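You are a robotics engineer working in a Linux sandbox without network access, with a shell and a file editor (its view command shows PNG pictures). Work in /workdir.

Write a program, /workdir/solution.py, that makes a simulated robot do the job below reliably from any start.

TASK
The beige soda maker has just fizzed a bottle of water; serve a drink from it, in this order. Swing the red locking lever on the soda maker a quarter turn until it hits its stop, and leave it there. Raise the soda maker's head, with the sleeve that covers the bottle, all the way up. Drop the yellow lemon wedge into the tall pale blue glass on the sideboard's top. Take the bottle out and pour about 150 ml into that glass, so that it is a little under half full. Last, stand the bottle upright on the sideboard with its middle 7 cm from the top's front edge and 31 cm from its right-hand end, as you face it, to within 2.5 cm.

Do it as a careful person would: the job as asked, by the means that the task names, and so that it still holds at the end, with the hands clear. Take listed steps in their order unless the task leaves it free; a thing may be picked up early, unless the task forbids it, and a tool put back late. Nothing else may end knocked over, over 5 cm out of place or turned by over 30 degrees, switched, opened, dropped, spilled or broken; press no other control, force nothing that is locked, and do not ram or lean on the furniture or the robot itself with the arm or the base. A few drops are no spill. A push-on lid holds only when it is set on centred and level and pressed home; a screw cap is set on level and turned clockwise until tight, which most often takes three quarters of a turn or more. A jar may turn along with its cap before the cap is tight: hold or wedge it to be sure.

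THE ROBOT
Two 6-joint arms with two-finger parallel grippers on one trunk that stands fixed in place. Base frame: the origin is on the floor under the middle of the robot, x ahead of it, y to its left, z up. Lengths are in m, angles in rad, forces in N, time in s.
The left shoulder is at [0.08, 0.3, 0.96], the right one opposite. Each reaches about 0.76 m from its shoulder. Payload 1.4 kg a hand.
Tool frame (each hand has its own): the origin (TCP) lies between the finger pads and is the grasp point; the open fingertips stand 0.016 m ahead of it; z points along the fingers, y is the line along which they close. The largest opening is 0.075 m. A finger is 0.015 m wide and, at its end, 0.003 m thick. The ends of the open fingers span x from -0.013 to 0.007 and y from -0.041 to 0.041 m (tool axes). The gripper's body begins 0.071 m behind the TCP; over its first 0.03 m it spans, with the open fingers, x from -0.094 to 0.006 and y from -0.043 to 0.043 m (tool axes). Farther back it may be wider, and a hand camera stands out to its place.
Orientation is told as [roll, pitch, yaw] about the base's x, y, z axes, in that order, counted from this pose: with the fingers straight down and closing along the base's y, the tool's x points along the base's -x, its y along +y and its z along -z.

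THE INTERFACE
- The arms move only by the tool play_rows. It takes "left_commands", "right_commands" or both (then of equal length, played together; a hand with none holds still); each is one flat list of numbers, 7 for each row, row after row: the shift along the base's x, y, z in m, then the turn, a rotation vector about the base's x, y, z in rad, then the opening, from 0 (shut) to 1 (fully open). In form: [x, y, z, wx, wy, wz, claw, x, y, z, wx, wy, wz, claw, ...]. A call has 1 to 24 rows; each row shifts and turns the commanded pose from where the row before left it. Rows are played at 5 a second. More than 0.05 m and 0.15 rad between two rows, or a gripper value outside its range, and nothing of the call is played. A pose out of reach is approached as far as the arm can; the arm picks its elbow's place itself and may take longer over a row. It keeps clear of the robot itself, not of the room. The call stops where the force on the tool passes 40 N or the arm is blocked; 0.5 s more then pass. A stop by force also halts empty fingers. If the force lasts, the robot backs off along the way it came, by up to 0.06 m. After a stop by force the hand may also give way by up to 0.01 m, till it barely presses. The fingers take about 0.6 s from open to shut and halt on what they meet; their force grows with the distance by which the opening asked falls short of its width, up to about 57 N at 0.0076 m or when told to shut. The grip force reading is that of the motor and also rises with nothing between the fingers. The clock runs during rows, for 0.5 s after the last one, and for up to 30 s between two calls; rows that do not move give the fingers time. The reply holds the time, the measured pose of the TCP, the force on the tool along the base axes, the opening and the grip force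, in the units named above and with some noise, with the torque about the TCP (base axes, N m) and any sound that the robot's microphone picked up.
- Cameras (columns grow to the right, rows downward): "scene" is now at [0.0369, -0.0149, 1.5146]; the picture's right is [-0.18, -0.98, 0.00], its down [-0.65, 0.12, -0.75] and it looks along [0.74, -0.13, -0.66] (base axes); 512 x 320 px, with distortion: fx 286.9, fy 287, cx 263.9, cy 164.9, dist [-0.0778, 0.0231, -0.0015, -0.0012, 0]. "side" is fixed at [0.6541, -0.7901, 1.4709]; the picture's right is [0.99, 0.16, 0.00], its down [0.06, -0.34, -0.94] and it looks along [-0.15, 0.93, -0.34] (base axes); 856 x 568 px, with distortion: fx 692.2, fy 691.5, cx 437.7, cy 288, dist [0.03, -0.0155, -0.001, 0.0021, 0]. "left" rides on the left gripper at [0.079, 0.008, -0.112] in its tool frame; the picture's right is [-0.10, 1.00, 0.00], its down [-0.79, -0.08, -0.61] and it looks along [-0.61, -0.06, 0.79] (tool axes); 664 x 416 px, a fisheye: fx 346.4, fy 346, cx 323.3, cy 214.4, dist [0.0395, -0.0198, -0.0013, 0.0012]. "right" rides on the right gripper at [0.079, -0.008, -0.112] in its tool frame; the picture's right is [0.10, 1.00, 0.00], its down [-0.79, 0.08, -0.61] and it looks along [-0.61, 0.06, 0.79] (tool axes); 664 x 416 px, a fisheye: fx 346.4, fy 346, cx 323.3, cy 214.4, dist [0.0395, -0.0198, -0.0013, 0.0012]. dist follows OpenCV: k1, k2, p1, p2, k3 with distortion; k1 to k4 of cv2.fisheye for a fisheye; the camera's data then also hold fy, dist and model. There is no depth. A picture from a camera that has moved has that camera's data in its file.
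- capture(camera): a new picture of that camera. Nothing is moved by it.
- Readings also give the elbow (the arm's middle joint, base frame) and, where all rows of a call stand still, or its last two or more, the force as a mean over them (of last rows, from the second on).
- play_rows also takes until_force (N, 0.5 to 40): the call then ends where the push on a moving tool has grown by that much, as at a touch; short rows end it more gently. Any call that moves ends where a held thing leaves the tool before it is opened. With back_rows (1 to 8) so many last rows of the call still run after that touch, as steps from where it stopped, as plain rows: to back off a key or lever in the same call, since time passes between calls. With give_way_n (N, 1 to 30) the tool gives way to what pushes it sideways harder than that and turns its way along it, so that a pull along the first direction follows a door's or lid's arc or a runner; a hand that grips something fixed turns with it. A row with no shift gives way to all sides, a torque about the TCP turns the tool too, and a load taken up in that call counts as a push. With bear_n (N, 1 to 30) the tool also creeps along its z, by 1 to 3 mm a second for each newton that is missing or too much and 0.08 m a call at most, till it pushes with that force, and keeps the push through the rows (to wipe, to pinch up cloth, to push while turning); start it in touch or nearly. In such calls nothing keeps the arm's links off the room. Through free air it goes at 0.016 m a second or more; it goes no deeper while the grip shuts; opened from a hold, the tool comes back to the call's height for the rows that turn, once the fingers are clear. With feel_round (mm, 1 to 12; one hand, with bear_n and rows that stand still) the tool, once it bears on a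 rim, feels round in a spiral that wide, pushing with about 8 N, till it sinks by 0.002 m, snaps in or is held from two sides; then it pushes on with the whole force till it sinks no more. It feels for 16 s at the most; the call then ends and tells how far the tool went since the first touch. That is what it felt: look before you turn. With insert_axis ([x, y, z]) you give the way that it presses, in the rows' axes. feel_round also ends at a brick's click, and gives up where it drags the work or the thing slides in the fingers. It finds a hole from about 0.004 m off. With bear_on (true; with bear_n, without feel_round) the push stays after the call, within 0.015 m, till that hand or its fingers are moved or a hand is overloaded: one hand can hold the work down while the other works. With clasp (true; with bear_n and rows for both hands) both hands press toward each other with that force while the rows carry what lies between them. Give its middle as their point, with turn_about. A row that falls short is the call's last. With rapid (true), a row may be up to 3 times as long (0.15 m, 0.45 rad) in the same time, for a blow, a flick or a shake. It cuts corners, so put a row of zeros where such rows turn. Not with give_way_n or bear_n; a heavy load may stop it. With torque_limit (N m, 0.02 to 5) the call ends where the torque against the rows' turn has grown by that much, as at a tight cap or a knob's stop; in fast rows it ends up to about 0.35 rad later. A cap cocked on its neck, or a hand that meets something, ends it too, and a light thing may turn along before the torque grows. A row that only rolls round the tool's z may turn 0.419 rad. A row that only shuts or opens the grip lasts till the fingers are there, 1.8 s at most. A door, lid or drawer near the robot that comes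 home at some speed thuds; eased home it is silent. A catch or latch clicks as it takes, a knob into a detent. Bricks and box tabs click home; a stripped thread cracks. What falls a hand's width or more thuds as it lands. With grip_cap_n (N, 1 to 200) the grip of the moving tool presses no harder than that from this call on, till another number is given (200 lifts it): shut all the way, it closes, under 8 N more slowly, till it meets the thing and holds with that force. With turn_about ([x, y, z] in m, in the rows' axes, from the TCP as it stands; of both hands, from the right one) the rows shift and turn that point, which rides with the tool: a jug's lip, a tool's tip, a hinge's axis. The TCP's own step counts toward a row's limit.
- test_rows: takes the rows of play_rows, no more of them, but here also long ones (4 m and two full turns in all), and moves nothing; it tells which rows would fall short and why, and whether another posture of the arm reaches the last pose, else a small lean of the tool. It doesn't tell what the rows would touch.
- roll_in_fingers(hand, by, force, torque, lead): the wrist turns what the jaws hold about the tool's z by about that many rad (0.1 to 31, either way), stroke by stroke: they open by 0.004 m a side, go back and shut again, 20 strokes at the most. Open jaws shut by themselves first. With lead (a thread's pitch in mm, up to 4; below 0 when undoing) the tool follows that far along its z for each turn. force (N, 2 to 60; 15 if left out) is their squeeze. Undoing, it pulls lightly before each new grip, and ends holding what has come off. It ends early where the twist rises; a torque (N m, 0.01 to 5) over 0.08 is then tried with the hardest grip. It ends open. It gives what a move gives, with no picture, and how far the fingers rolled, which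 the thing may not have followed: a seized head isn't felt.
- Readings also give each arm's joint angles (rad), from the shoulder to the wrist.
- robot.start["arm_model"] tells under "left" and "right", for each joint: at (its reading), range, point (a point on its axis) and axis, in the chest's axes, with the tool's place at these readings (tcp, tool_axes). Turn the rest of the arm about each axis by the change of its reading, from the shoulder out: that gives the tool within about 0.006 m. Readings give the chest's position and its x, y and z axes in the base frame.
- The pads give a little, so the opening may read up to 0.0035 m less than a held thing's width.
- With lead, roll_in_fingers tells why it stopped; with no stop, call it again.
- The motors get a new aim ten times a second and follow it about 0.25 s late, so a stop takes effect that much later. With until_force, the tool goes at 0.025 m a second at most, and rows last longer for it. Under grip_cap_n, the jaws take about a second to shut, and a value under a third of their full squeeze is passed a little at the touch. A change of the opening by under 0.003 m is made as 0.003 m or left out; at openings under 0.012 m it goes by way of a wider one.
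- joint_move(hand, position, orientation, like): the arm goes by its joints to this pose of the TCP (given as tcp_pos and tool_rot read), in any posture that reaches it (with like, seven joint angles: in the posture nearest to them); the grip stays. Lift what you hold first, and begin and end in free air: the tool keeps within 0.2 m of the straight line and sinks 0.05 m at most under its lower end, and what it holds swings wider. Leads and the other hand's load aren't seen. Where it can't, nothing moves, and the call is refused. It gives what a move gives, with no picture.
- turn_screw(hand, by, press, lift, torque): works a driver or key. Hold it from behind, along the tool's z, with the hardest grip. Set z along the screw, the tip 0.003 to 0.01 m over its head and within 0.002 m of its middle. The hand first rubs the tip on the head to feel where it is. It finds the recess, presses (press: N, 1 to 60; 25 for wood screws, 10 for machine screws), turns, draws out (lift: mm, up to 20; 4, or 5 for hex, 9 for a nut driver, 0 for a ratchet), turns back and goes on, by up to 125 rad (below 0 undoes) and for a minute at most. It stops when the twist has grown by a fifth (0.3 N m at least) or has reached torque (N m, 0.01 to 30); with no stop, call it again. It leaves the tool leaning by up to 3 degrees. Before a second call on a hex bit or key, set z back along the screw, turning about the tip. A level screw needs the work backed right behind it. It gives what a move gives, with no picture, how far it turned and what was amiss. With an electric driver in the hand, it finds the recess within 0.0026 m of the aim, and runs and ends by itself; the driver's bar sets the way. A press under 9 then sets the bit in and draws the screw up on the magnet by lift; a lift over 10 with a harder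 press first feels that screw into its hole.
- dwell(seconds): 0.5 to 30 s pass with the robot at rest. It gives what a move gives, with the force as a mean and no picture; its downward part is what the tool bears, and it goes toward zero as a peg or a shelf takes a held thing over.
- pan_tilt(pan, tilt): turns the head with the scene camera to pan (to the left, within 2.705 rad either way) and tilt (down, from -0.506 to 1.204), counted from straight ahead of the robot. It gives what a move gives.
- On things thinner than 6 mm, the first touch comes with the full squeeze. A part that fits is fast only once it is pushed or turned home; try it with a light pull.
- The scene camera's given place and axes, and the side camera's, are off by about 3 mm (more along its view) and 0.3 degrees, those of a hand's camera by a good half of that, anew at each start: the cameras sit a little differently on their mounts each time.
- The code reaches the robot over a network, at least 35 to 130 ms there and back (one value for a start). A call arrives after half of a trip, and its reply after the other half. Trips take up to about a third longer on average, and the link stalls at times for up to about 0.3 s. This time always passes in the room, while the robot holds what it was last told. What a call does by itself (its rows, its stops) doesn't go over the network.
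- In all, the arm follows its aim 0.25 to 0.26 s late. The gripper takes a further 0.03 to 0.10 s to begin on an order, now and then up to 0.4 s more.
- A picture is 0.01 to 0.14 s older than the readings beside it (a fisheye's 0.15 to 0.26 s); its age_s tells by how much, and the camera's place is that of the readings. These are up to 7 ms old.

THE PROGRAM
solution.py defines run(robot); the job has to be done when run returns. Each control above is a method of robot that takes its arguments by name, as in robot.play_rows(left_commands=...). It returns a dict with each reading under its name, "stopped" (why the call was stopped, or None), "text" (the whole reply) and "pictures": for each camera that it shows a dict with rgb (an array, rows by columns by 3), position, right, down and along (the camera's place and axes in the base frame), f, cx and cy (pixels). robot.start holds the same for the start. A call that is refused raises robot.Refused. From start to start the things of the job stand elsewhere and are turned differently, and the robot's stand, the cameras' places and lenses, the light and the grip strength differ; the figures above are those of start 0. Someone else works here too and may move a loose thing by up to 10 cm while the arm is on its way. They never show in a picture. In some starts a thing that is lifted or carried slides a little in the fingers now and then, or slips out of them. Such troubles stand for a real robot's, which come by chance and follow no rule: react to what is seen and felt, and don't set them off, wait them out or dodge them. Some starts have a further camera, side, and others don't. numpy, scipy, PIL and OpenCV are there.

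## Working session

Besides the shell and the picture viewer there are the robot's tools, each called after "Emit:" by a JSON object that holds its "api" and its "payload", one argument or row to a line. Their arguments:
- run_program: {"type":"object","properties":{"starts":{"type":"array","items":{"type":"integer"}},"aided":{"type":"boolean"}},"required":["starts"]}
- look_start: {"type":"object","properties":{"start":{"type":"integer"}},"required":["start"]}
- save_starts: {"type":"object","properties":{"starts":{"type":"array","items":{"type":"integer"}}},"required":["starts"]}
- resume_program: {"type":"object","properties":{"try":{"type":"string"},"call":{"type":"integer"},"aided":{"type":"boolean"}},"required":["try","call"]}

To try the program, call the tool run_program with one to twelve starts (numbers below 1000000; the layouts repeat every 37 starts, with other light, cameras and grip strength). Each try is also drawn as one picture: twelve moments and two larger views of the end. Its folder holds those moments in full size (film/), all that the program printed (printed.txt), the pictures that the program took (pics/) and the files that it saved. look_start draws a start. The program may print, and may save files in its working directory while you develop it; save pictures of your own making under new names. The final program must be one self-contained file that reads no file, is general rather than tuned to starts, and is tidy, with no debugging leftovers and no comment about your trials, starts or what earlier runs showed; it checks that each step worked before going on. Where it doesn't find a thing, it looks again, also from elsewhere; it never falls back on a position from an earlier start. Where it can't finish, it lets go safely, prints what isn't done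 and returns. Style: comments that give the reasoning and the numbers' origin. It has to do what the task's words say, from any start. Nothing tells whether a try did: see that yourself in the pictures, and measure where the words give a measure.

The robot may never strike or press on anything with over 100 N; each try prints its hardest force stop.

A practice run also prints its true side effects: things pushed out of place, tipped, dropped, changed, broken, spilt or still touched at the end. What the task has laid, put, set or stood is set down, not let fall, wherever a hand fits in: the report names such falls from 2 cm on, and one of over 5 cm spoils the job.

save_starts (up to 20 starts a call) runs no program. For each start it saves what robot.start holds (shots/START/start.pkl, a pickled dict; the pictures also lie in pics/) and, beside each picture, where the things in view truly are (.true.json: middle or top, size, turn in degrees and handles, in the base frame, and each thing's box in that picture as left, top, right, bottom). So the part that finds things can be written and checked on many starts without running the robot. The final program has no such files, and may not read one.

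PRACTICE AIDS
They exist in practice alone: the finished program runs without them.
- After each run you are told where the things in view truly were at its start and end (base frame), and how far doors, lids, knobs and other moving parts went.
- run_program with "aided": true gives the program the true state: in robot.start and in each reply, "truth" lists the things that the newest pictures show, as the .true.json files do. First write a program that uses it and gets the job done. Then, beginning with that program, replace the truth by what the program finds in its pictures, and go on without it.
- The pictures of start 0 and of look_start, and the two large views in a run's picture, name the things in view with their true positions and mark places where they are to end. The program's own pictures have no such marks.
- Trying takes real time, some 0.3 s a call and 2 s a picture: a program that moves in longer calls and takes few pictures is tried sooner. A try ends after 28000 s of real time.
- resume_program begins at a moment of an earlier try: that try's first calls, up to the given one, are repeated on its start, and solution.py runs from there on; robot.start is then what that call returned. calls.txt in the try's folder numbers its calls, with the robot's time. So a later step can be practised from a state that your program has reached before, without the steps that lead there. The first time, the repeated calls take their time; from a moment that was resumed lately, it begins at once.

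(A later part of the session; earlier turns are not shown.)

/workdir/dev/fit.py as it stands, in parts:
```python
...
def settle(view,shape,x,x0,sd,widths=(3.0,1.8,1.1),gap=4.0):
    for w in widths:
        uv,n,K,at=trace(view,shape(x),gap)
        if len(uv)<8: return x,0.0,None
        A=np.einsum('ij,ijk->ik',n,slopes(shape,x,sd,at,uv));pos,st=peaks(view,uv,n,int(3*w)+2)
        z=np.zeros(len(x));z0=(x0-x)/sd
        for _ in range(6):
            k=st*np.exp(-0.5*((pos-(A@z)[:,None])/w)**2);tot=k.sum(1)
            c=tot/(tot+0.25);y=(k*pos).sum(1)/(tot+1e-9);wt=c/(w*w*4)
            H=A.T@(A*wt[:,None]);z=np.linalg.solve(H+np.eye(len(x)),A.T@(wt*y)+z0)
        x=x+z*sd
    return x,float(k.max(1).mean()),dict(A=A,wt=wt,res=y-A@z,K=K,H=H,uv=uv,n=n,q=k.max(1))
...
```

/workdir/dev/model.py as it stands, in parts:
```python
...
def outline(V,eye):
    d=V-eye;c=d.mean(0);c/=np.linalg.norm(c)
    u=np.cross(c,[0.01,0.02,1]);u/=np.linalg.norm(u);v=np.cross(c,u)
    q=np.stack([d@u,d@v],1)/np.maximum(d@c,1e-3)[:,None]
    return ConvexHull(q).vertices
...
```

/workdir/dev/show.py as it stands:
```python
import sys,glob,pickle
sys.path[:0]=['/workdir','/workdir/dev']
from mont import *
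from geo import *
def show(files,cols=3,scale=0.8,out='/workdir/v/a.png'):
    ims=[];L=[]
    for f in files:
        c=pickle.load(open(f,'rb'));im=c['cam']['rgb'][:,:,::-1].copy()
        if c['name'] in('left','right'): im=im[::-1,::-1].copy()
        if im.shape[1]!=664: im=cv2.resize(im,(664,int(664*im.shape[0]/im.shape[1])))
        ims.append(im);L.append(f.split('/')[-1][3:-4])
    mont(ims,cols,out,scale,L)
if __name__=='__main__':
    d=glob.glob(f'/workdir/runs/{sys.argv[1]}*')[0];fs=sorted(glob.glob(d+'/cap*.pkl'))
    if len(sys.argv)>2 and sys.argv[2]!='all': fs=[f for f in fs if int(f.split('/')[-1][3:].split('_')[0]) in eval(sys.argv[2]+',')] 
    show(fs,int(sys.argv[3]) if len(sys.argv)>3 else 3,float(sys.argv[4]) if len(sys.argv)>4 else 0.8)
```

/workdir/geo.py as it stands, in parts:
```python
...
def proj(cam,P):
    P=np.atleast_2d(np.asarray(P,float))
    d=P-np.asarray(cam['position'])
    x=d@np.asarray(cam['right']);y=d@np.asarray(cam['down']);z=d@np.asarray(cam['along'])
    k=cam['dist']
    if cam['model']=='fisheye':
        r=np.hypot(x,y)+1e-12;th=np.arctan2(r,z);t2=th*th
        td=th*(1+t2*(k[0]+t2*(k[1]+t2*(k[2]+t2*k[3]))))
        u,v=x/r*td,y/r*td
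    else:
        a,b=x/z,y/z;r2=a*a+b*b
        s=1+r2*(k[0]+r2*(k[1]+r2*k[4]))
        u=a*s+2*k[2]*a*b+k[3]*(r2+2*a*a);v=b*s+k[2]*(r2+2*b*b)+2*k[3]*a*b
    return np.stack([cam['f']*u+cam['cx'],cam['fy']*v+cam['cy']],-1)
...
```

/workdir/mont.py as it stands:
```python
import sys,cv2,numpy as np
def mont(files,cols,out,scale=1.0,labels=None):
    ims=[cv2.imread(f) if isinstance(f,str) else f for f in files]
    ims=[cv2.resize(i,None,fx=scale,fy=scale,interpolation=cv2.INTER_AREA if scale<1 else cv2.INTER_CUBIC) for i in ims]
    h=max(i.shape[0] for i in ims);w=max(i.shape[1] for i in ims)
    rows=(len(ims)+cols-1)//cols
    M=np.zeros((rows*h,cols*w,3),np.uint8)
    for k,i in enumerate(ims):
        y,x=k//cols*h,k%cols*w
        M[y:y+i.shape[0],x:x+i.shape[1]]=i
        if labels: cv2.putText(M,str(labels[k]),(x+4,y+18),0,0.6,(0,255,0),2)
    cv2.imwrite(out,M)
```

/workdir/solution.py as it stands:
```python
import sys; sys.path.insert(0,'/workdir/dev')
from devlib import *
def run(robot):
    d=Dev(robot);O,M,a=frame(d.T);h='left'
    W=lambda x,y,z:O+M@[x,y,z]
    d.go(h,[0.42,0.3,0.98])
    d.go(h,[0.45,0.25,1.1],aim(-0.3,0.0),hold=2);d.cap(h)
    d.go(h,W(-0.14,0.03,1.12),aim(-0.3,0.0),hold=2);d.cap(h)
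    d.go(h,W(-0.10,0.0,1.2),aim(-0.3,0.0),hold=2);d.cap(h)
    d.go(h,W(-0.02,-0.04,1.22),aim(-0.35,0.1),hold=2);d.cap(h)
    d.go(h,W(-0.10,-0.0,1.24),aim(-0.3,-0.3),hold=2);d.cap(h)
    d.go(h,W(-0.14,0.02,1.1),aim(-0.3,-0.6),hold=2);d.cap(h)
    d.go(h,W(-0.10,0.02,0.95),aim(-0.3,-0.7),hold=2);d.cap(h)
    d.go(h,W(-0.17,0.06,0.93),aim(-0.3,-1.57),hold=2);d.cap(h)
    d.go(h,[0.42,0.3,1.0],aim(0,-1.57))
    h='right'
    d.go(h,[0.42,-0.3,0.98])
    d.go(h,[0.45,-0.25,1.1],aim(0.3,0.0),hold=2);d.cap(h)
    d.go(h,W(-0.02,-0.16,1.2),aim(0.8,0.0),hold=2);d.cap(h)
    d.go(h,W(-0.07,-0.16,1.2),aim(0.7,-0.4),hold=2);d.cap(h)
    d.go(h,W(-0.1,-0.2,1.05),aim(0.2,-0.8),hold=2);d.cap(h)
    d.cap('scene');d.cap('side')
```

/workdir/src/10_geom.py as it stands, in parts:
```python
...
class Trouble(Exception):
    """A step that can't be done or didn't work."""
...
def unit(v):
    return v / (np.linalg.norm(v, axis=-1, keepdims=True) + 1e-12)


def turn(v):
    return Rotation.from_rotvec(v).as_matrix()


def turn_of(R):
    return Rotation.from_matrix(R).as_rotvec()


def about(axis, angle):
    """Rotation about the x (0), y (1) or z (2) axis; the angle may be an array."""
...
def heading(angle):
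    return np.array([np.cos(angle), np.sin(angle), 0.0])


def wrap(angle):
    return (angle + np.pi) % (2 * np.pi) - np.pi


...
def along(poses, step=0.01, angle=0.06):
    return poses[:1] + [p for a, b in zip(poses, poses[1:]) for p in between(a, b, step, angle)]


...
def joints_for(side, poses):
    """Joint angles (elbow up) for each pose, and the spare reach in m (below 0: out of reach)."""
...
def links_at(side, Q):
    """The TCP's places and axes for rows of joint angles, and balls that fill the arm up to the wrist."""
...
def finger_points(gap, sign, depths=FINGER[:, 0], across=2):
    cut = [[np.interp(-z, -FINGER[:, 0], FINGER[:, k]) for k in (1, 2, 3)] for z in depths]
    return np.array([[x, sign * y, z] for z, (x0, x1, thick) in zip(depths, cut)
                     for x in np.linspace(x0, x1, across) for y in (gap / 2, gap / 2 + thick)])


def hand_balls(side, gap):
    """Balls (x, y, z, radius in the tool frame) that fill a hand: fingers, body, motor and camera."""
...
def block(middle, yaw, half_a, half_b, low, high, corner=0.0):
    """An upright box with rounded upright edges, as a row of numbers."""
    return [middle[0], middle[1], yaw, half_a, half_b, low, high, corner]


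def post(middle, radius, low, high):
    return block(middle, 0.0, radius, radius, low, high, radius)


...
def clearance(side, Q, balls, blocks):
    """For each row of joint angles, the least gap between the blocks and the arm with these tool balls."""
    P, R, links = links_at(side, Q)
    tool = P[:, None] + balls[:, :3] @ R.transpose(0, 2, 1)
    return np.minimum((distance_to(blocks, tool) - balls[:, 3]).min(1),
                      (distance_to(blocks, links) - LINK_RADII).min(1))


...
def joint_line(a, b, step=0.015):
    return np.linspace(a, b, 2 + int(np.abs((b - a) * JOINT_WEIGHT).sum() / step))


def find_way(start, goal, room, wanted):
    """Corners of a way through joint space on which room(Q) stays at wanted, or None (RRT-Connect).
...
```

```bash
cd /workdir; cat > src/20_vision.py <<'E'
# ---------------------------------------------------------------- pictures

class View:
    """A picture with its camera. hidden marks pixels that show the robot itself."""

    def __init__(self, camera):
        self.rgb, self.f = camera["rgb"], camera["f"]
        self.eye = np.asarray(camera["position"], float)
        self.axes = np.array([camera["right"], camera["down"], camera["along"]], float)
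        self.focal = np.array([self.f, camera.get("fy", self.f)])
        self.centre = np.array([camera["cx"], camera["cy"]])
        self.fisheye = camera.get("model") == "fisheye"
        self.k = np.r_[camera.get("dist", []), np.zeros(5)]
        self.height, self.width = self.rgb.shape[:2]
        self.hidden = np.zeros((self.height, self.width), np.uint8)
        # Logarithms make the light's strength and cast drop out of all differences.
        # The channels are brightness, red against blue, and green against the two.
        r, g, b = np.moveaxis(np.log(self.rgb.astype(np.float32) + 12), 2, 0)
        self.tones = cv2.GaussianBlur(np.dstack([(r + g + b) / 3, 2 * (r - b), 2 * g - r - b]), (0, 0), 0.7)
        self._edges = None

    def _bend(self, a, b):
        k1, k2, p1, p2, k3 = self.k[:5]
        rr = a * a + b * b
        return (1 + rr * (k1 + rr * (k2 + rr * k3)), 2 * p1 * a * b + p2 * (rr + 2 * a * a),
                p1 * (rr + 2 * b * b) + 2 * p2 * a * b)

    def _swell(self, angle):
        return np.polyval([*self.k[3::-1], 1], angle * angle)

    def pixel(self, P):
        x, y, z = np.moveaxis((np.asarray(P) - self.eye) @ self.axes.T, -1, 0)
        if self.fisheye:
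            r = np.hypot(x, y) + 1e-12
            angle = np.minimum(np.arctan2(r, z), 1.6)
            u, v = np.array([x, y]) / r * angle * self._swell(angle)
        else:
            z = np.maximum(z, 0.4 * np.hypot(x, y) + 1e-6)  # the lens model holds only near the picture
            scale, du, dv = self._bend(x / z, y / z)
            u, v = x / z * scale + du, y / z * scale + dv
        return np.stack([u, v], -1) * self.focal + self.centre

    def ray(self, pixels):
        u, v = np.moveaxis((np.asarray(pixels, float) - self.centre) / self.focal, -1, 0)
        if self.fisheye:
            angle = r = np.hypot(u, v) + 1e-12
            for _ in range(10):
                angle = r / self._swell(angle)
            d = [u / r * np.sin(angle), v / r * np.sin(angle), np.cos(angle)]
        else:
            a, b = u, v
            for _ in range(20):
                scale, du, dv = self._bend(a, b)
                a, b = (u - du) / scale, (v - dv) / scale
            d = [a, b, np.ones_like(a)]
        return unit(np.stack(d, -1) @ self.axes)

    def on_level(self, pixels, z):
        d = self.ray(pixels)
        return self.eye + d * (z - self.eye[2]) / d[..., 2:]

    def correct(self, shift, twist):
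        """Move the camera to where it was found to be."""
        self.eye, self.axes = self.eye + shift, self.axes @ twist.T

    def sample(self, pixels, image=None):
        q = np.asarray(pixels, np.float32)
        return cv2.remap(self.tones if image is None else image, q[..., 0], q[..., 1], cv2.INTER_LINEAR,
                         borderMode=cv2.BORDER_REPLICATE)

    def shows(self, pixels, margin=3):
        u, v = np.moveaxis(np.round(pixels).astype(int), -1, 0)
        inside = (u >= margin) & (u < self.width - margin) & (v >= margin) & (v < self.height - margin)
        return inside & (self.hidden[np.clip(v, 0, self.height - 1), np.clip(u, 0, self.width - 1)] == 0)

    def rim(self, solid):
        """Indices of the corners on a convex solid's outline."""
        d = solid - self.eye
        w = unit(unit(d).mean(0))
        u = unit(np.cross(w, [0.01, 0.02, 1.0]))
        flat = np.stack([d @ u, d @ np.cross(w, u)], 1) / np.maximum(d @ w, 1e-3)[:, None]
        return ConvexHull(flat, qhull_options="QJ").vertices

    def cover(self, solid, grow=0):
        """Mask of the pixels that a convex solid covers."""
        corners = solid[self.rim(solid)]
        loop = np.linspace(corners, np.roll(corners, -1, 0), 8, endpoint=False, axis=1).reshape(-1, 3)
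        mask = np.zeros_like(self.hidden)
        cv2.fillPoly(mask, [np.round(self.pixel(loop)).astype(np.int32)], 1)
        return cv2.dilate(mask, np.ones((2 * grow + 1,) * 2, np.uint8))

    def edges(self):
        """Twelve maps, one per direction, of how clear an edge across that direction is (0 to 1)."""
        if self._edges is None:
            soft = cv2.GaussianBlur(self.tones, (0, 0), 0.8)
            gx, gy = cv2.Sobel(soft, -1, 1, 0) / 8, cv2.Sobel(soft, -1, 0, 1) / 8
            size = [np.linalg.norm(gx * np.float32(np.cos(t)) + gy * np.float32(np.sin(t)), axis=2)
                    for t in np.arange(12) * np.pi / 12]
            lead = [np.maximum(size[k] - 1.5 * size[k - 6], 0) * (self.hidden == 0) for k in range(12)]
            self._edges = np.array([cv2.GaussianBlur(e / (e + 0.03), (0, 0), 1.2) for e in lead])
        return self._edges

    def blobs(self, mask, least):
        """The pixels (u, v) of each patch of the mask, largest first."""
        count, labels, stats, _ = cv2.connectedComponentsWithStats((mask & (self.hidden == 0)).astype(np.uint8))
        order = sorted((k for k in range(1, count) if stats[k, 4] >= least), key=lambda k: -stats[k, 4])
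        return [np.argwhere(labels == k)[:, ::-1] for k in order]


# ---------------------------------------------------------------- fitting shapes to a picture's edges
# A shape is a function from a few numbers (place, turn, ...) to named convex solids. Those whose
# name begins with "clear" hide nothing.

def rounded_box(a, b, z, corner=0.0, edge=0.0):
    """Corners of a box over the ranges a, b, z; corner rounds its upright edges, edge its level ones."""
    steps = [(edge - edge * np.cos(t), edge - edge * np.sin(t)) for t in (deg([0, 45, 90]) if edge else [0])]
    middles = [(a[1] - corner, b[1] - corner), (a[0] + corner, b[1] - corner),
               (a[0] + corner, b[0] + corner), (a[1] - corner, b[0] + corner)]
    return np.array([[ma + (corner - inset) * np.cos(t), mb + (corner - inset) * np.sin(t), level]
                     for rise, inset in steps for level in (z[0] + rise, z[1] - rise)
                     for k, (ma, mb) in enumerate(middles)
                     for t in deg(90 * k + np.linspace(0, 90, 5 if corner else 1))])


def lathe(*profile):
    """Corners of a round solid from (radius, height) pairs."""
    t = np.arange(32) * np.pi / 16
    return np.concatenate([np.stack([r * np.cos(t), r * np.sin(t), z + 0 * t], 1) for r, z in profile])


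def behind(solid, eye, P):
    """Which points the solid hides from the eye. It counts 1.5 mm smaller, so as not to hide its own skin."""
    planes = ConvexHull(solid).equations
    near, far = (Q @ planes[:, :3].T + planes[:, 3] + 0.0015 for Q in (eye, P))
    t = near / (near - far + 1e-12)
    enters, leaves = np.where((near > 0) & (far < 0), t, 0).max(1), np.where((near < 0) & (far > 0), t, 1).min(1)
    return (enters < leaves) & ~((near > 0) & (far > 0)).any(1)


class Outline:
    """Points along the visible outlines of solids, which can be followed as the solids move."""

    def __init__(self, view, solids, spacing):
        self.view, rows, first = view, [], 0
        for k, solid in enumerate(solids.values()):
            i = view.rim(solid)
            j, d = np.roll(i, -1), solid - view.eye
            length = np.linalg.norm(unit(d[j]) - unit(d[i]), axis=1) * view.f
            ends = np.r_[0, np.cumsum(length)]
            s = np.arange(spacing / 2, ends[-1], spacing)
            e = np.searchsorted(ends, s) - 1
            t, far = (s - ends[e]) / length[e], np.linalg.norm(d, axis=1)
            t = t * far[i[e]] / (t * far[i[e]] + (1 - t) * far[j[e]])
            rows.append([i[e] + first, j[e] + first, t, np.full(len(t), k)])
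            first += len(solid)
        self.i, self.j, self.t, part = (np.concatenate(column) for column in zip(*rows))
        P = self.points(solids)
        keep = view.shows(view.pixel(P)) & ((P - view.eye) @ view.axes[2] > 0.02)
        for k, (name, solid) in enumerate(solids.items()):
            if not name.startswith("clear"):
                others = keep & (part != k)
                keep[others] = ~behind(solid, view.eye, P[others])
        self.i, self.j, self.t = self.i[keep], self.j[keep], self.t[keep]
        self.names = np.array(list(solids))[part[keep]]
        self.pixels = view.pixel(P[keep])
        self.tangents = unit(view.pixel(self.points(solids, 1e-3)) - self.pixels)
        self.normals = self.tangents @ [[0, 1], [-1, 0]]

    def points(self, solids, further=0.0):
        V = np.concatenate(list(solids.values()))
        return V[self.i] + (self.t[:, None] + further) * (V[self.j] - V[self.i])

    def slopes(self, shape, x, spread):
        """The points' pixels at x, and how far they move for one spread of each number."""
        at = [self.view.pixel(self.points(shape(x + 0.01 * dx))) for dx in np.vstack([0 * spread, np.diag(spread)])]
        return at[0], 100 * (np.stack(at[1:], 2) - at[0][..., None])

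    def steps(self, reach):
        """Along each point's normal: the offsets of the picture's edges, and their clearness (0 to 1)."""
        s = np.arange(-reach - 1, reach + 1.01, 0.5)
        across = self.pixels[:, None] + s[:, None] * self.normals[:, None]
        tones = np.mean([self.view.sample(across + a * self.tangents[:, None]) for a in (-1.5, 0, 1.5)], 0)
        g = np.linalg.norm(tones[:, 2:] - tones[:, :-2], axis=2)
        a, b, c = g[:, :-2], g[:, 1:-1], g[:, 2:]
        offsets = s[2:-2] + 0.25 * np.clip((c - a) / np.maximum(2 * b - a - c, 1e-6), -1, 1)
        return offsets, np.where((b >= a) & (b > c), b * b / (b * b + 0.04 ** 2), 0)


class Fit:
    """The numbers x found, how well each outline point lies on an edge (0 to 1), and x's uncertainty."""

    def __init__(self, x, hits=np.zeros(0), names=np.zeros(0, str), error=None):
        self.x, self.hits, self.names, self.error = x, hits, names, error
        self.score = float(hits.mean()) if len(hits) else 0.0

    def part(self, name):
        hits = self.hits[self.names == name]
        return float(hits.mean()) if len(hits) >= 4 else 0.0


def settle(view, shape, x, guess, spread, widths=(3.0, 1.8, 1.1), spacing=3.0):
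    """Pull the outline onto the edges near it, in ever narrower bands (px); guess +- spread is the prior."""
    for width in widths:
        line = Outline(view, shape(x), spacing)
        if len(line.pixels) < 10:
            return Fit(x)
        A = np.einsum("ij,ijk->ik", line.normals, line.slopes(shape, x, spread)[1])
        offsets, clearness = line.steps(int(3 * width) + 2)
        z = np.zeros(len(x))
        for _ in range(6):
            pull = clearness * np.exp(-0.5 * ((offsets - (A @ z)[:, None]) / width) ** 2)
            total = pull.sum(1)
            # Neighbouring points err alike, so four of them count as one.
            weight = total / (total + 0.25) / (4 * width ** 2)
            H = A.T @ (A * weight[:, None]) + np.eye(len(x))
            z = np.linalg.solve(H, A.T @ (weight * (pull * offsets).sum(1) / (total + 1e-9)) + (guess - x) / spread)
        x = x + z * spread
    return Fit(x, pull.max(1), line.names, np.sqrt(np.diag(np.linalg.inv(H))) * spread)


def seek(view, shape, guess, spread, reach, scales=(0.94, 1.0, 1.06), rolls=(-0.05, 0.0, 0.05), tries=3):
    """Slide the outline over the picture by up to reach px, then settle it from the best places."""
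    line = Outline(view, shape(guess), 6.0)
    if len(line.pixels) < 8:
        return Fit(guess)
    pad = reach + 40
    maps = np.pad(view.edges(), ((0, 0), (pad, pad), (pad, pad)))
    kinds = np.round(np.arctan2(line.normals[:, 1], line.normals[:, 0]) * 12 / np.pi).astype(int) % 12
    middle, places = line.pixels.mean(0), []
    for scale, roll in itertools.product(scales, rolls):
        q = middle + (line.pixels - middle) @ (scale * about(2, roll)[:2, :2]).T
        cells = np.clip(np.round(q).astype(int), -39, [view.width + 38, view.height + 38]) + pad
        match = sum(maps[k, v - reach:v + reach + 1:2, u - reach:u + reach + 1:2] for k, (u, v) in zip(kinds, cells))
        for v, u in np.argwhere((match == maximum_filter(match, 5)) & (match > 0.8 * match.max())):
            places.append((match[v, u], q + [2 * u - reach, 2 * v - reach]))
    tried, fits = [], [Fit(guess)]
    for _, q in sorted(places, key=lambda place: -place[0]):
        if len(tried) < tries and all(np.abs(q - other).max() > 5 for other in tried):
            tried.append(q)
            x = guess
            for _ in range(2):
                pixels, A = line.slopes(shape, x, spread)
                A, miss = A.reshape(-1, len(x)) / 12, (q - pixels).ravel() / 12
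                x = x + spread * np.linalg.solve(A.T @ A + np.eye(len(x)), A.T @ miss + (guess - x) / spread)
            fits.append(settle(view, shape, x, guess, spread))
    return max(fits, key=lambda fit: fit.score)


def as_seen(solids, eye, x):
    """The solids as they appear if the camera is off by the shift x[:3] and the turn x[3:6]."""
    R = turn(x[3:6])
    return {name: eye + (solid - eye - x[:3]) @ R for name, solid in solids.items()}


E
cat > src/25_things.py <<'E'
# ---------------------------------------------------------------- the things
# Their sizes were measured in calibrated pictures. Where they stand is always seen anew.

TOP = 0.86  # height of the sideboard's top
# The maker's frame: origin under the nozzle, a toward its back, b to its left, z from the floor.
PIVOT = np.array([0.050, -0.058, 1.185])  # the lever's shaft, at half height of its red flag
HEAD_TRAVEL = 0.135
TAB_UNDERSIDE = 1.1227
BASE_TOP = 0.874
MAKER_BODY = {
    "base": rounded_box((-0.0705, 0.160), (-0.065, 0.065), (TOP, BASE_TOP), 0.04, 0.003),
    "column": rounded_box((0.0594, 0.1557), (-0.0502, 0.0502), (BASE_TOP, 1.30), 0.0285, 0.0065),
    "rail": rounded_box((0.0577, 0.0604), (-0.0113, 0.0113), (1.09, 1.2895))}
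MAKER_HEAD = {
    "head": rounded_box((-0.0493, 0.0562), (-0.04, 0.04), (1.1124, 1.1553), 0.025, 0.0095),
    "tab": rounded_box((-0.0746, -0.0483), (-0.025, 0.025), (TAB_UNDERSIDE, 1.1326), 0.002, 0.002),
    "collar": lathe((0.0233, 1.1042), (0.0233, 1.1134))}
FLAG = rounded_box((-0.0038, 0.0038), (-0.0305, 0.018), (-0.012, 0.012), 0.002, 0.002)
# The bottle, from its foot up: body, cone and neck.
BOTTLE_R, NECK_R, SHOULDER_H, NECK_H, BOTTLE_H = 0.04, 0.0165, 0.1575, 0.213, 0.23
BOTTLE = {"clear body": lathe((BOTTLE_R, 0), (BOTTLE_R, SHOULDER_H), (NECK_R, NECK_H))}
GLASS_R, GLASS_FOOT_R, GLASS_H = 0.036, 0.030, 0.13


class Maker:
    def __init__(self, x, y, yaw):
        self.origin, self.yaw = np.array([x, y, 0.0]), yaw
        self.lever, self.lift = 0.0, 0.0

    def place(self, local):
        return self.origin + np.asarray(local) @ about(2, self.yaw).T

    def local(self, point):
        return (np.asarray(point) - self.origin) @ about(2, self.yaw)

    def solids(self, lever=None, lift=None, bottle=True):
        lever, lift = self.lever if lever is None else lever, self.lift if lift is None else lift
        parts = {**MAKER_BODY, **{name: solid + lift * UP for name, solid in MAKER_HEAD.items()},
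                 "flag": PIVOT + FLAG @ about(2, lever).T}
        if bottle:
            parts.update({name: solid + BASE_TOP * UP for name, solid in BOTTLE.items()})
        return {name: self.place(solid) for name, solid in parts.items()}

    def body_blocks(self):
        return [block(self.place([0.045, 0, 0]), self.yaw, 0.115, 0.065, TOP, BASE_TOP, 0.04),
                block(self.place([0.107, 0, 0]), self.yaw, 0.05, 0.05, TOP, 1.30, 0.028),
                block(self.place([0.075, -0.055, 0]), self.yaw, 0.032, 0.014, 1.14, 1.153)]  # the lever's bracket

    def head_blocks(self, lift=None):
        """Head, fizz button, nozzle and, last, the tab."""
        z = self.lift if lift is None else lift
        return [block(self.place([0.003, 0, 0]), self.yaw, 0.053, 0.04, 1.104 + z, 1.148 + z, 0.025),
                block(self.place([0.003, 0, 0]), self.yaw, 0.048, 0.035, 1.104 + z, 1.156 + z, 0.02),
                post(self.place([0.005, 0, 0]), 0.022, 1.15 + z, 1.164 + z),
                post(self.origin, 0.003, 0.975 + z, 1.11 + z),
                block(self.place([-0.06, 0, 0]), self.yaw, 0.015, 0.025, TAB_UNDERSIDE + z, 1.133 + z)]

    def lever_blocks(self, angle=None):
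        """The red flag and the steel latch under it."""
        yaw = self.yaw + (self.lever if angle is None else angle)
        pivot, left = self.place(PIVOT), heading(yaw + np.pi / 2)
        return [block(pivot - 0.006 * left, yaw, 0.004, 0.0245, 1.173, 1.197),
                block(pivot + 0.017 * left, yaw, 0.005, 0.023, 1.156, 1.168)]


def bottle_blocks(foot):
    z = foot[2]
    return [post(foot, BOTTLE_R, z, z + 0.172), post(foot, 0.034, z, z + 0.192), post(foot, 0.026, z, z + NECK_H),
            post(foot, NECK_R, z, z + BOTTLE_H)]


E
cat > src/30_arm.py <<'E'
# ---------------------------------------------------------------- one arm

class Arm:
    """Moves one hand. Poses are true ones: the motors' readings, put right by what the camera found."""

    def __init__(self, robot, readings, side):
        self.robot, self.readings, self.side = robot, readings, side
        self.shift, self.twist = np.zeros(3), np.eye(3)  # from the pose as read to the true one
        self.told = self.read()                          # the pose that the robot last was told
        self.goal = self.told                            # the pose that it is meant to read
        self.opening = min(1.0, self.gap() / FULL_GAP)
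        self.load = np.zeros((0, 4))                     # balls that fill what the hand carries

    def value(self, name):
        return self.readings[f"{self.side}_{name}"]

    def gap(self):
        return float(self.value("finger_gap"))

    def read(self):
        R = Rotation.from_euler("xyz", self.value("tool_rot")).as_matrix() @ FINGERS_DOWN
        return np.array(self.value("tcp_pos"), float), R

    def true(self, pose):
        return pose[0] + self.shift, self.twist @ pose[1]

    def pose(self):
        return self.true(self.read())

    def as_read(self, poses):
        return [(p - self.shift, self.twist.T @ R) for p, R in poses]

    def joints(self):
        return joints_for(self.side, [self.read()])[0][0]

    def balls(self, gap=None):
        return np.vstack([hand_balls(self.side, self.gap() if gap is None else gap), self.load])

    def rate(self, poses, blocks, balls):
        """Least spare reach and least clearance over these poses."""
        spare = joints_for(self.side, self.as_read(poses))[1].min()
        return spare, clearance(self.side, joints_for(self.side, poses)[0], balls, blocks).min()

    def play(self, rows, **options):
        """Play rows of (shift, turn); False if they were cut short."""
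        for first in range(0, len(rows), 24):
            flat = [float(v) for row in rows[first:first + 24] for v in (*row, self.opening)]
            reply = self.robot.play_rows(**{f"{self.side}_commands": flat}, **options)
            self.readings.update(reply)
            if reply["stopped"] or any("out of reach" in name for name in reply):
                self.told = self.goal = self.read()
                return False
        return True

    def follow(self, poses, speed=0.12, rest=0, lead=False, **options):
        """Go through the poses at about that speed (m/s), then wait rest rows.

        The soft joints stop some millimetres short. With lead, the extra push that trim() added is kept."""
        poses = self.as_read(poses)
        extra = (self.told[0] - self.goal[0], self.told[1] @ self.goal[1].T) if lead else (0.0, np.eye(3))
        step, angle = speed / 5, min(0.14, speed * 1.2)
        fine = along([self.told] + [(p + extra[0], extra[1] @ R) for p, R in poses], step / 6, angle / 6)
        rows, last = [], self.told
        for k, (p, R) in enumerate(fine[1:], 2):
            d, w = p - last[0], turn_of(R @ last[1].T)
            if k == len(fine) or np.linalg.norm(d) > 0.83 * step or np.linalg.norm(w) > 0.83 * angle:
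                rows.append([*d, *w])
                last = (p, R)
        self.told, self.goal = last, poses[-1]
        return self.play(rows + [[0.0] * 6] * rest, **options)

    def trim(self, within=0.0015, times=4):
        """In free air, push on against the joints' friction till the hand reads its goal."""
        for _ in range(times):
            p, R = self.read()
            d, w = self.goal[0] - p, turn_of(self.goal[1] @ R.T)
            if np.linalg.norm(d) < within and np.linalg.norm(w) < 12 * within:
                return
            d, w = d * min(0.8, 0.01 / np.linalg.norm(d)), w * min(0.6, 0.05 / (np.linalg.norm(w) + 1e-9))
            if joints_for(self.side, [(self.told[0] + d, turn(w) @ self.told[1])])[1][0] < 0.001:
                return
            self.told = (self.told[0] + d, turn(w) @ self.told[1])
            self.play([[*d, *w]])

    def set_gap(self, gap, **options):
        self.opening = float(np.clip(gap / FULL_GAP, 0, 1))
        self.play([[0.0] * 6] * 3, **options)

    def way_to(self, pose, blocks, wanted=0.03):
        """Poses of a clear way from here to that pose, or None."""
        (start, goal), balls = joints_for(self.side, [self.true(self.goal), pose])[0], self.balls()
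        if joints_for(self.side, self.as_read([pose]))[1][0] < 0.001:
            return None
        way = find_way(start, goal, lambda Q: clearance(self.side, Q, balls, blocks), wanted)
        if way is None:
            return None
        Q = np.concatenate([joint_line(a, b, 0.02)[1:] for a, b in zip(way, way[1:])])
        return list(zip(*links_at(self.side, Q)[:2]))[:-1] + [pose]

    def travel(self, pose, blocks, speed=0.15, rest=2):
        way = self.way_to(pose, blocks) or self.way_to(pose, blocks, 0.015)
        if way is None:
            raise Trouble(f"the {self.side} hand has no clear way")
        if not self.follow(way, speed, rest):
            raise Trouble(f"the {self.side} hand was stopped on its way")

    def look(self):
        """A picture from this hand, with its own fingers masked. The hand has to be at rest."""
        reply = self.robot.capture(camera=self.side)
        self.readings.update(reply)
        view, (p, R) = View(reply["pictures"][self.side]), self.read()
        body = rounded_box((-0.094, 0.008), (-0.043, 0.043), (-0.16, -0.066))
        for solid in (finger_points(self.gap(), 1), finger_points(self.gap(), -1), body):
            view.hidden |= view.cover(p + solid @ R.T, 6)
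        view.correct(self.shift + (self.twist - np.eye(3)) @ (view.eye - p), self.twist)
        return view

    def learn(self, view, x):
        """Take over that the camera of this view was off by the shift x[:3] and the turn x[3:6]."""
        R = turn(x[3:6])
        self.shift = self.shift + x[:3] + (R - np.eye(3)) @ (self.pose()[0] - view.eye)
        self.twist = R @ self.twist
        view.correct(x[:3], R)


E
cat > dev/rec.py <<'E'
# development only: logs calls and keeps pictures with the truth
import pickle,time,sys
import numpy as np
np.set_printoptions(precision=4,suppress=True,linewidth=200)
class Rec:
    def __init__(s,robot):
        s._r=robot;s.start=robot.start;s.Refused=robot.Refused;s.n=0;s.calls=0;s.f=open('log.txt','w');s.last=dict(robot.start);s.tag=''
        s.T={t['name']:t for t in robot.start.get('truth',[])};s.raw=open('raw.txt','w')
    def say(s,*a): print(f"[{s.calls} {s.last.get('time_s',0):.0f}s]",*a,file=s.f,flush=True)
    def __getattr__(s,name):
        f=getattr(s._r,name)
        def call(**kw):
            r=f(**kw);s.calls+=1;s.last.update(r)
            for t in r.get('truth',[]): s.T[t['name']]=t
            print(s.calls,name,{k:(len(v)//7 if k.endswith('commands') else v) for k,v in kw.items()},r['text'].replace('\n',' | '),file=s.raw,flush=True)
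            extra=[l for l in r['text'].split('\n') if not l.startswith(('left_','right_','chest','head','time_s','left joints','right joints','stops so far','taken'))]
            if extra and name!='test_rows': s.say('   !!',extra)
            if name=='capture':
                c=kw['camera'];s.n+=1
                pickle.dump({'cam':r['pictures'][c],'read':{k:v for k,v in s.last.items() if k not in('pictures','truth')},'T':dict(s.T),'name':c,'tag':s.tag,'call':s.calls},open(f'cap{s.n:02d}_{c}_{s.tag}.pkl','wb'))
            return r
        return call
E
cat > build.sh <<'E'
#!/bin/bash
# build.sh exp.py : library + experiment ; build.sh : the final program
cd /workdir
if [ -n "$1" ]; then cat $(ls src/[0-8]*.py) "$1" > solution.py; else cat src/*.py > solution.py; fi
cat $(ls src/[0-8]*.py) > dev/lib.py
python3 -m py_compile solution.py && echo built
E
chmod +x build.sh
cat > dev/exp_common.py <<'E'
import sys;sys.path[:0]=['/workdir','/workdir/dev']
from rec import Rec
from geo import frame
def setup(robot):
    global rec,arms,maker,rd
    rec=Rec(robot);rd=dict(robot.start);arms={s:Arm(rec,rd,s) for s in SIDE}
    cap('scene')
    T=rec.T;c=T['soda maker catch'];h=T['soda maker head'];d=np.array(c['pivot'][:2])-h['handles'][0][:2]
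    yaw=np.arctan2(d[1],d[0])-np.arctan2(-0.058,0.114)
    if abs(wrap(4*yaw+np.pi)%np.pi)<0.04 or abs(wrap(4*yaw+np.pi)%np.pi)>np.pi-0.04: yaw=deg(45*round(np.degrees(yaw)/45))
    o=np.array(c['pivot'])-about(2,yaw)@PIVOT
    maker=Maker(o[0],o[1],yaw);maker.lever=deg(c['now']);maker.lift=0.135-h['now']
def cap(c,tag=None):
    if tag is not None: rec.tag=tag
    r=rec.capture(camera=c);rd.update(r);return r
def state(a,tag=''):
    p,R=a.read();T=rec.T
    rec.say(tag,a.side,'at',maker.local(a.pose()[0]),'err',((p-a.goal[0])*1000).round(1),np.degrees(turn_of(R@a.goal[1].T)).round(1),'F',a.value('force'),'T',a.value('ft_torque'),'gap',a.gap(),a.value('grasp_force'),'| lever',T['soda maker catch']['now'],'piv',T['soda maker catch']['pivot'],'head',T['soda maker head']['now'])
def fix(a,tag='',bottle=True):
    rec.tag=tag;v=a.look();D=maker.solids(bottle=bottle)
    f=seek(v,lambda x:as_seen(D,v.eye,x),np.zeros(6),np.r_[[0.008]*3,[0.05]*3],44)
    if f.score>0.55: a.learn(v,f.x)
    rec.say('fix',tag,round(f.score,2),len(f.hits),'shift',(a.shift*1000).round(1),'twist',np.degrees(turn_of(a.twist)).round(1),'+-',f.error is not None and (f.error*1000).round(1))
def world(bottle=True):
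    g=rec.T['tall glass']['centre']
    B=maker.body_blocks()+maker.head_blocks()+maker.lever_blocks()+[post(g,0.036,TOP,0.99),block(maker.place([0.04,0.6,0]),maker.yaw,0.25,1.0,0,TOP),block(maker.place([0.17,0.67,0]),maker.yaw,0.2,0.5,0,1.25)]
    return B+(bottle_blocks(maker.place([0,0,BASE_TOP])) if bottle else [])
def push_poses(R,gap,sign,r,ths,z=0.003):
    piv=maker.place(PIVOT)+z*UP;tip=finger_points(gap,sign,[0.016]);out=[]
    if gap==0: tip=np.r_[tip,finger_points(gap,-sign,[0.016])]
    V=tip@R.T
    for th in ths:
        u=heading(maker.yaw+th-np.pi/2);n=np.cross(UP,u)*np.sign(r)
        w=np.exp(V@n/0.001);v=(w@V)/w.sum();v[2]=V[:,2].mean()
        out.append((piv+r*u-0.004*n-v,R))
    return out
E
cat > dev/e1.py <<'E'
def run(robot):
    setup(robot);a=arms['right']
    for b in arms.values():
        p,R=b.pose();b.follow([(p+[0,0,0.1],R)]);b.travel((np.array([0.30,0.3*SIDE[b.side],1.06]),aim(0,-0.3)),world())
    R=aim(maker.yaw+deg(31),0,deg(90));a.set_gap(0)
    P=push_poses(R,0,1,0.021,deg(np.arange(0,101,10)))
    a.travel((P[0][0]-0.06*R[:,2],R),world());state(a,'pre');fix(a,'pre')
    a.follow([(P[0][0]-0.015*R[:,2],R)],0.06,1);a.trim();state(a,'near');fix(a,'near')
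    for k,p in enumerate(P):
        a.follow([p],0.03,lead=True);cap('scene' if k%3 else 'right',f'th{k*10}');state(a,f'th{k*10}')
    a.follow([(P[-1][0]-0.06*R[:,2],R)],0.05,2);cap('right','after');state(a,'after');maker.lever=deg(90);fix(a,'after')
    # head
    R=aim(maker.yaw+deg(15),0,deg(90));a.follow([(P[-1][0]-0.12*R[:,2],R)]);a.set_gap(0.075)
    sign=-np.sign(R[2,1]);tipv=R@[-0.003,sign*0.0375,0.016]
    tip=maker.place([-0.056,0,TAB_UNDERSIDE-0.008])
    a.travel((tip-tipv-0.06*R[:,2],R),world());fix(a,'tab')
    a.follow([(tip-tipv,R)],0.05,1);a.trim();state(a,'under');cap('side','under')
    for dz in (0.008,0.015,0.03,0.06,0.1,0.125,0.135,0.140,0.145,0.15):
        a.follow([(tip-tipv+dz*UP,R)],0.04,lead=True);cap('scene' if dz<0.15 else 'side',f'dz{dz*1000:.0f}');state(a,f'dz{dz}')
    a.follow([(tip-tipv+0.13*UP,R),(tip-tipv+0.13*UP-0.08*R[:,2],R)],0.05,3);cap('right','up');state(a,'up')
E
cat dev/exp_common.py dev/e1.py > /tmp/e.py; ./build.sh /tmp/e.py
```

```text
built
```

Emit:
{"api": "run_program", "payload": {
  "starts": [23],
  "aided": true
}}

```text
start 23: the program ran to its end; ended at 82 s after 66 calls; force stops 0; side effects: soda maker head is still touched; picture: runs/005_start23/film.png
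truly, at the start (base frame, m): soda maker catch middle [0.706, -0.026, 1.176], turned to 0.0 degrees (shut 0.0, open 90.0); soda maker head middle [0.657, 0.027, 1.132], slid to 0.135 (shut 0.0, open 0.138); lemon wedge middle [0.568, 0.121, 0.867], turned -161.0 degrees; tall glass middle [0.622, -0.183, 0.925], turned 136.0 degrees; soda bottle middle [0.656, 0.027, 0.989], turned 180.0 degrees; sideboard top [0.511, 0.76, 0.86], turned -180.0 degrees; filter spigot middle [0.644, 0.287, 1.044], turned to 0.0 degrees (shut 0.0, open 60.0); linen cupboard drawer middle [0.624, 0.1, 0.733], slid to 0.0 (shut 0.0, open 0.304); water filter middle [0.734, 0.287, 0.99], turned -90.0 degrees; dispenser knob middle [0.606, 0.62, 1.026], turned to 0.0 degrees (shut 0.0, open 360.0); filter reservoir middle [0.756, 0.287, 1.145], turned -90.0 degrees; cereal dispenser middle [0.676, 0.62, 1.035], turned -90.0 degrees
truly, at the end (base frame, m): soda maker catch middle [0.656, -0.041, 1.176], turned to 77.3 degrees (shut 0.0, open 90.0); soda maker head middle [0.608, 0.014, 1.132], slid to 0.135 (shut 0.0, open 0.138); lemon wedge middle [0.568, 0.121, 0.867], turned -161.0 degrees; tall glass middle [0.622, -0.183, 0.925], turned 136.0 degrees; soda bottle middle [0.608, 0.014, 0.989], turned -177.0 degrees; sideboard top [0.511, 0.76, 0.86], turned -180.0 degrees; fizz button middle [0.612, 0.014, 1.159], slid to -0.0 (shut 0.0, open 0.003); soda maker middle [0.652, 0.016, 1.08], turned -87.0 degrees; filter spigot middle [0.644, 0.287, 1.044], turned to 0.0 degrees (shut 0.0, open 60.0); filter reservoir middle [0.756, 0.287, 1.145], turned -90.0 degrees; water filter middle [0.734, 0.287, 0.99], turned -90.0 degrees; linen cupboard drawer middle [0.624, 0.1, 0.733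], slid to 0.0 (shut 0.0, open 0.304); lid middle [0.85, -0.15, 0.868], turned -180.0 degrees
truly, parts that move: soda maker catch turns from 0 (shut) to 90 (open) degrees: 0 at the start, 0 to 77.3 on the way, 77.3 at the end; soda maker head slides from 0 (shut) to 138 (open) mm: 135 at the start, 135 to 135 on the way, 135 at the end; filter spigot turns from 0 (shut) to 60 (open) degrees: 0 at the start, 0 to 0 on the way, 0 at the end; linen cupboard drawer slides from 0 (shut) to 304 (open) mm: 0 at the start, 0 to 0 on the way, 0 at the end; dispenser knob turns from 0 (shut) to 360 (open) degrees: 0 at the start, 0 to 0 on the way, 0 at the end; fizz button slides from 0 (shut) to 3 (open) mm: -0 at the start, -0 to -0 on the way, -0 at the end
```

```bash
cd /workdir; cut -c1-260 runs/005_start23/log.txt; python3 dev/show.py 005 "2,3,7,13,15,16,17,18,28" 3 0.7
```

```text
[7 16s] pre right at [-0.0251 -0.1138  1.1897] err [-1.3 -3.4  1.7] [-0.2 -0.2 -0.5] F [-4.6, -1.5, -1.3] T [-0.08, -0.02, -0.04] gap 0.0 43.2 | lever 0.0 piv [0.706, -0.031, 1.16] head 0.135
[8 16s] fix pre 0.76 527 shift [ 13.3  -0.4 -18.8] twist [-3.   2.2  0.4] +- [0.4 0.6 0.5 1.  2.  2.7]
[11 20s] near right at [ 0.0143 -0.0869  1.1876] err [-0.5  0.4 -0.4] [ 0.1 -0.1  0.1] F [-4.2, -1.7, 0.8] T [-0.03, 0.02, 0.04] gap 0.0 43.9 | lever 0.0 piv [0.706, -0.031, 1.16] head 0.135
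[12 20s] fix near 0.71 550 shift [ 12.6   1.3 -19.5] twist [-3.1  2.2 -0.3] +- [0.3 0.4 0.6 1.1 2.8 2. ]
[14 22s] th0 right at [ 0.0276 -0.0802  1.1886] err [-0.1 -0.6  0.6] [-0.  -0.2 -0.3] F [-9.4, -1.8, -3.4] T [0.0, -0.09, -0.07] gap 0.0 43.3 | lever 1.2 piv [0.706, -0.031, 1.16] head 0.135
[16 23s] th10 right at [ 0.0309 -0.0804  1.1888] err [-0.5 -0.4  0.8] [ 0.  -0.1 -0.3] F [-11.3, -2.5, -3.7] T [-0.02, -0.13, -0.04] gap 0.0 43.6 | lever 10.8 piv [0.706, -0.031, 1.16] head 0.135
[18 24s] th20 right at [ 0.0357 -0.0797  1.1889] err [0.2 0.6 0.9] [ 0.  -0.1 -0.3] F [-11.0, -3.0, -2.9] T [-0.03, -0.1, -0.03] gap 0.0 43.7 | lever 23.5 piv [0.706, -0.031, 1.16] head 0.135
[20 25s] th30 right at [ 0.0394 -0.0813  1.1888] err [-2.7  3.   0.8] [-0.  -0.1  0.5] F [-10.3, -2.6, -3.2] T [-0.02, -0.09, -0.06] gap 0.0 44.6 | lever 31.6 piv [0.706, -0.031, 1.16] head 0.135
[22 26s] th40 right at [ 0.0427 -0.0832  1.1887] err [-6.5  5.7  0.7] [-0.3  0.4  1.8] F [-13.3, -3.8, -3.6] T [0.0, -0.06, -0.05] gap 0.0 44.1 | lever 35.8 piv [0.707, -0.032, 1.16] head 0.135
[24 27s] th50 right at [ 0.0469 -0.0829  1.1889] err [-6.   5.   0.9] [-0.4  0.4  1.7] F [-13.8, -3.8, -4.4] T [-0.02, -0.07, 0.03] gap 0.0 43.3 | lever 47.9 piv [0.71, -0.033, 1.16] head 0.135
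[26 28s] th60 right at [ 0.0528 -0.0832  1.1891] err [-2.8  2.2  1.1] [-0.2  0.2  0.6] F [-16.0, -5.6, -5.0] T [-0.03, -0.05, 0.1] gap 0.0 43.9 | lever 63.6 piv [0.71, -0.033, 1.16] head 0.135
[28 29s] th70 right at [ 0.0568 -0.0824  1.1888] err [-1.  -0.1  0.8] [-0.1 -0.   0.3] F [-11.7, -4.2, -4.1] T [0.01, -0.1, 0.07] gap 0.0 43.6 | lever 69.3 piv [0.71, -0.033, 1.16] head 0.135
[30 30s] th80 right at [ 0.0598 -0.0809  1.1892] err [ 0.4 -1.9  1.2] [-0.1 -0.2 -0.2] F [-15.5, -4.8, -4.8] T [0.02, -0.14, 0.04] gap 0.0 43.9 | lever 75.3 piv [0.71, -0.033, 1.16] head 0.135
[32 31s] th90 right at [ 0.0623 -0.0809  1.1911] err [ 1.9 -5.5  3.1] [ 0.  -0.5 -0.9] F [-12.5, -4.8, -3.5] T [0.02, -0.12, 0.05] gap 0.0 43.9 | lever 75.3 piv [0.71, -0.033, 1.16] head 0.135
[34 32s] th100 right at [ 0.0646 -0.0807  1.1925] err [ 3.8 -9.   4.5] [ 0.1 -0.6 -1.3] F [-12.8, -5.6, -4.4] T [-0.02, -0.09, 0.06] gap 0.0 43.3 | lever 75.7 piv [0.71, -0.033, 1.16] head 0.135
[36 35s] after right at [ 0.0143 -0.1001  1.1794] err [ 4.9  2.5 -8.6] [-0.4  1.3 -0.4] F [7.3, 1.4, 1.7] T [-0.04, 0.03, -0.05] gap 0.0 44.0 | lever 77.3 piv [0.71, -0.033, 1.16] head 0.135
[37 35s] fix after 0.7 506 shift [  7.    7.4 -20.5] twist [-2.9  2.2 -1.7] +- [0.3 0.5 0.7 1.1 3.  2.2]
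[41 41s] fix tab 0.68 829 shift [  8.5  10.5 -20.5] twist [-4.7  2.2 -2.3] +- [0.5 0.7 0.4 0.8 1.7 2.1]
[43 44s] under right at [-0.0725 -0.0009  1.1533] err [-0.3  0.4  1.1] [ 0.  -0.2  0. ] F [-3.8, -1.3, 0.0] T [-0.07, 0.01, -0.04] gap 0.075 0.1 | lever 77.3 piv [0.71, -0.033, 1.16] head 0.135
[46 46s] dz0.008 right at [-0.0718 -0.0005  1.1573] err [ 0.4  0.8 -2.9] [-0.2  0.   0.1] F [-1.9, -1.1, -2.4] T [0.02, -0.13, -0.02] gap 0.075 0.0 | lever 77.3 piv [0.71, -0.033, 1.16] head 0.135
[48 47s] dz0.015 right at [-0.0707 -0.0002  1.1612] err [ 1.5  1.1 -6. ] [-0.4  0.5  0.1] F [-1.9, 0.5, -0.8] T [-0.01, -0.03, 0.01] gap 0.075 0.1 | lever 77.3 piv [0.71, -0.033, 1.16] head 0.135
[50 48s] dz0.03 right at [-0.0692  0.0006  1.1617] err [  3.    1.9 -20.5] [-1.5  2.2  0.1] F [-4.3, -1.6, -3.3] T [0.06, -0.13, -0.03] gap 0.075 0.0 | lever 77.3 piv [0.71, -0.033, 1.16] head 0.135
[52 49s] dz0.06 right at [-0.0673  0.002   1.1617] err [  4.9   3.3 -50.5] [-4.1  6.7  0.1] F [-5.4, -3.2, -7.6] T [0.13, -0.07, 0.0] gap 0.075 0.0 | lever 77.3 piv [0.71, -0.033, 1.16] head 0.135
[54 51s] dz0.1 right at [-0.063   0.0049  1.1609] err [  9.2   6.2 -91.3] [-7.6 12.4  0.1] F [-7.1, -4.9, -12.3] T [0.33, -0.2, -0.07] gap 0.075 0.5 | lever 77.3 piv [0.71, -0.033, 1.16] head 0.135
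[55 53s]    !! ['stopped in row 4 (right hand): the arm was blocked (hand on something outside); the commanded pose is now the measured one']
[56 53s] dz0.125 right at [-0.062   0.0061  1.1475] err [0. 0. 0.] [0. 0. 0.] F [-0.7, -0.1, -0.1] T [-0.06, 0.09, 0.04] gap 0.075 0.2 | lever 77.3 piv [0.71, -0.033, 1.16] head 0.135
[57 58s]    !! ['stopped in row 18 (right hand): the arm was blocked (hand on something outside); the commanded pose is now the measured one']
[58 58s] dz0.135 right at [-0.0567  0.0103  1.1526] err [0. 0. 0.] [0. 0. 0.] F [-4.4, -2.4, -5.3] T [0.03, 0.09, -0.01] gap 0.075 0.0 | lever 77.3 piv [0.705, -0.032, 1.16] head 0.135
[59 64s]    !! ['stopped in row 22 (right hand): the arm was blocked (hand on something outside); the commanded pose is now the measured one']
[60 64s] dz0.14 right at [-0.0521  0.0111  1.1501] err [0. 0. 0.] [0. 0. 0.] F [-7.0, -4.0, -4.9] T [0.1, -0.03, 0.0] gap 0.075 0.0 | lever 77.3 piv [0.7, -0.031, 1.16] head 0.135
[61 70s]    !! ['stopped in row 23 (right hand): the arm was blocked (hand on something outside); the commanded pose is now the measured one']
[62 70s] dz0.145 right at [-0.0519  0.0118  1.1493] err [0. 0. 0.] [0. 0. 0.] F [-6.1, -4.0, -8.8] T [0.19, -0.2, 0.05] gap 0.075 1.0 | lever 77.3 piv [0.698, -0.031, 1.16] head 0.135
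[63 75s]    !! ['stopped in row 20 (right hand): the arm was blocked (hand on something outside); the commanded pose is now the measured one']
[64 75s] dz0.15 right at [-0.0517  0.0121  1.1487] err [0. 0. 0.] [0. 0. 0.] F [-8.7, -5.1, -10.7] T [0.27, -0.26, 0.04] gap 0.075 0.1 | lever 77.3 piv [0.698, -0.03, 1.16] head 0.135
[65 81s]    !! ['stopped in row 24 (right hand): the arm was blocked (hand on something outside); the commanded pose is now the measured one']
[66 81s] up right at [-0.1133 -0.0114  1.1571] err [0. 0. 0.] [0. 0. 0.] F [-0.2, -1.3, -1.3] T [-0.07, 0.13, 0.01] gap 0.075 0.1 | lever 77.3 piv [0.66, -0.042, 1.16] head 0.135
```

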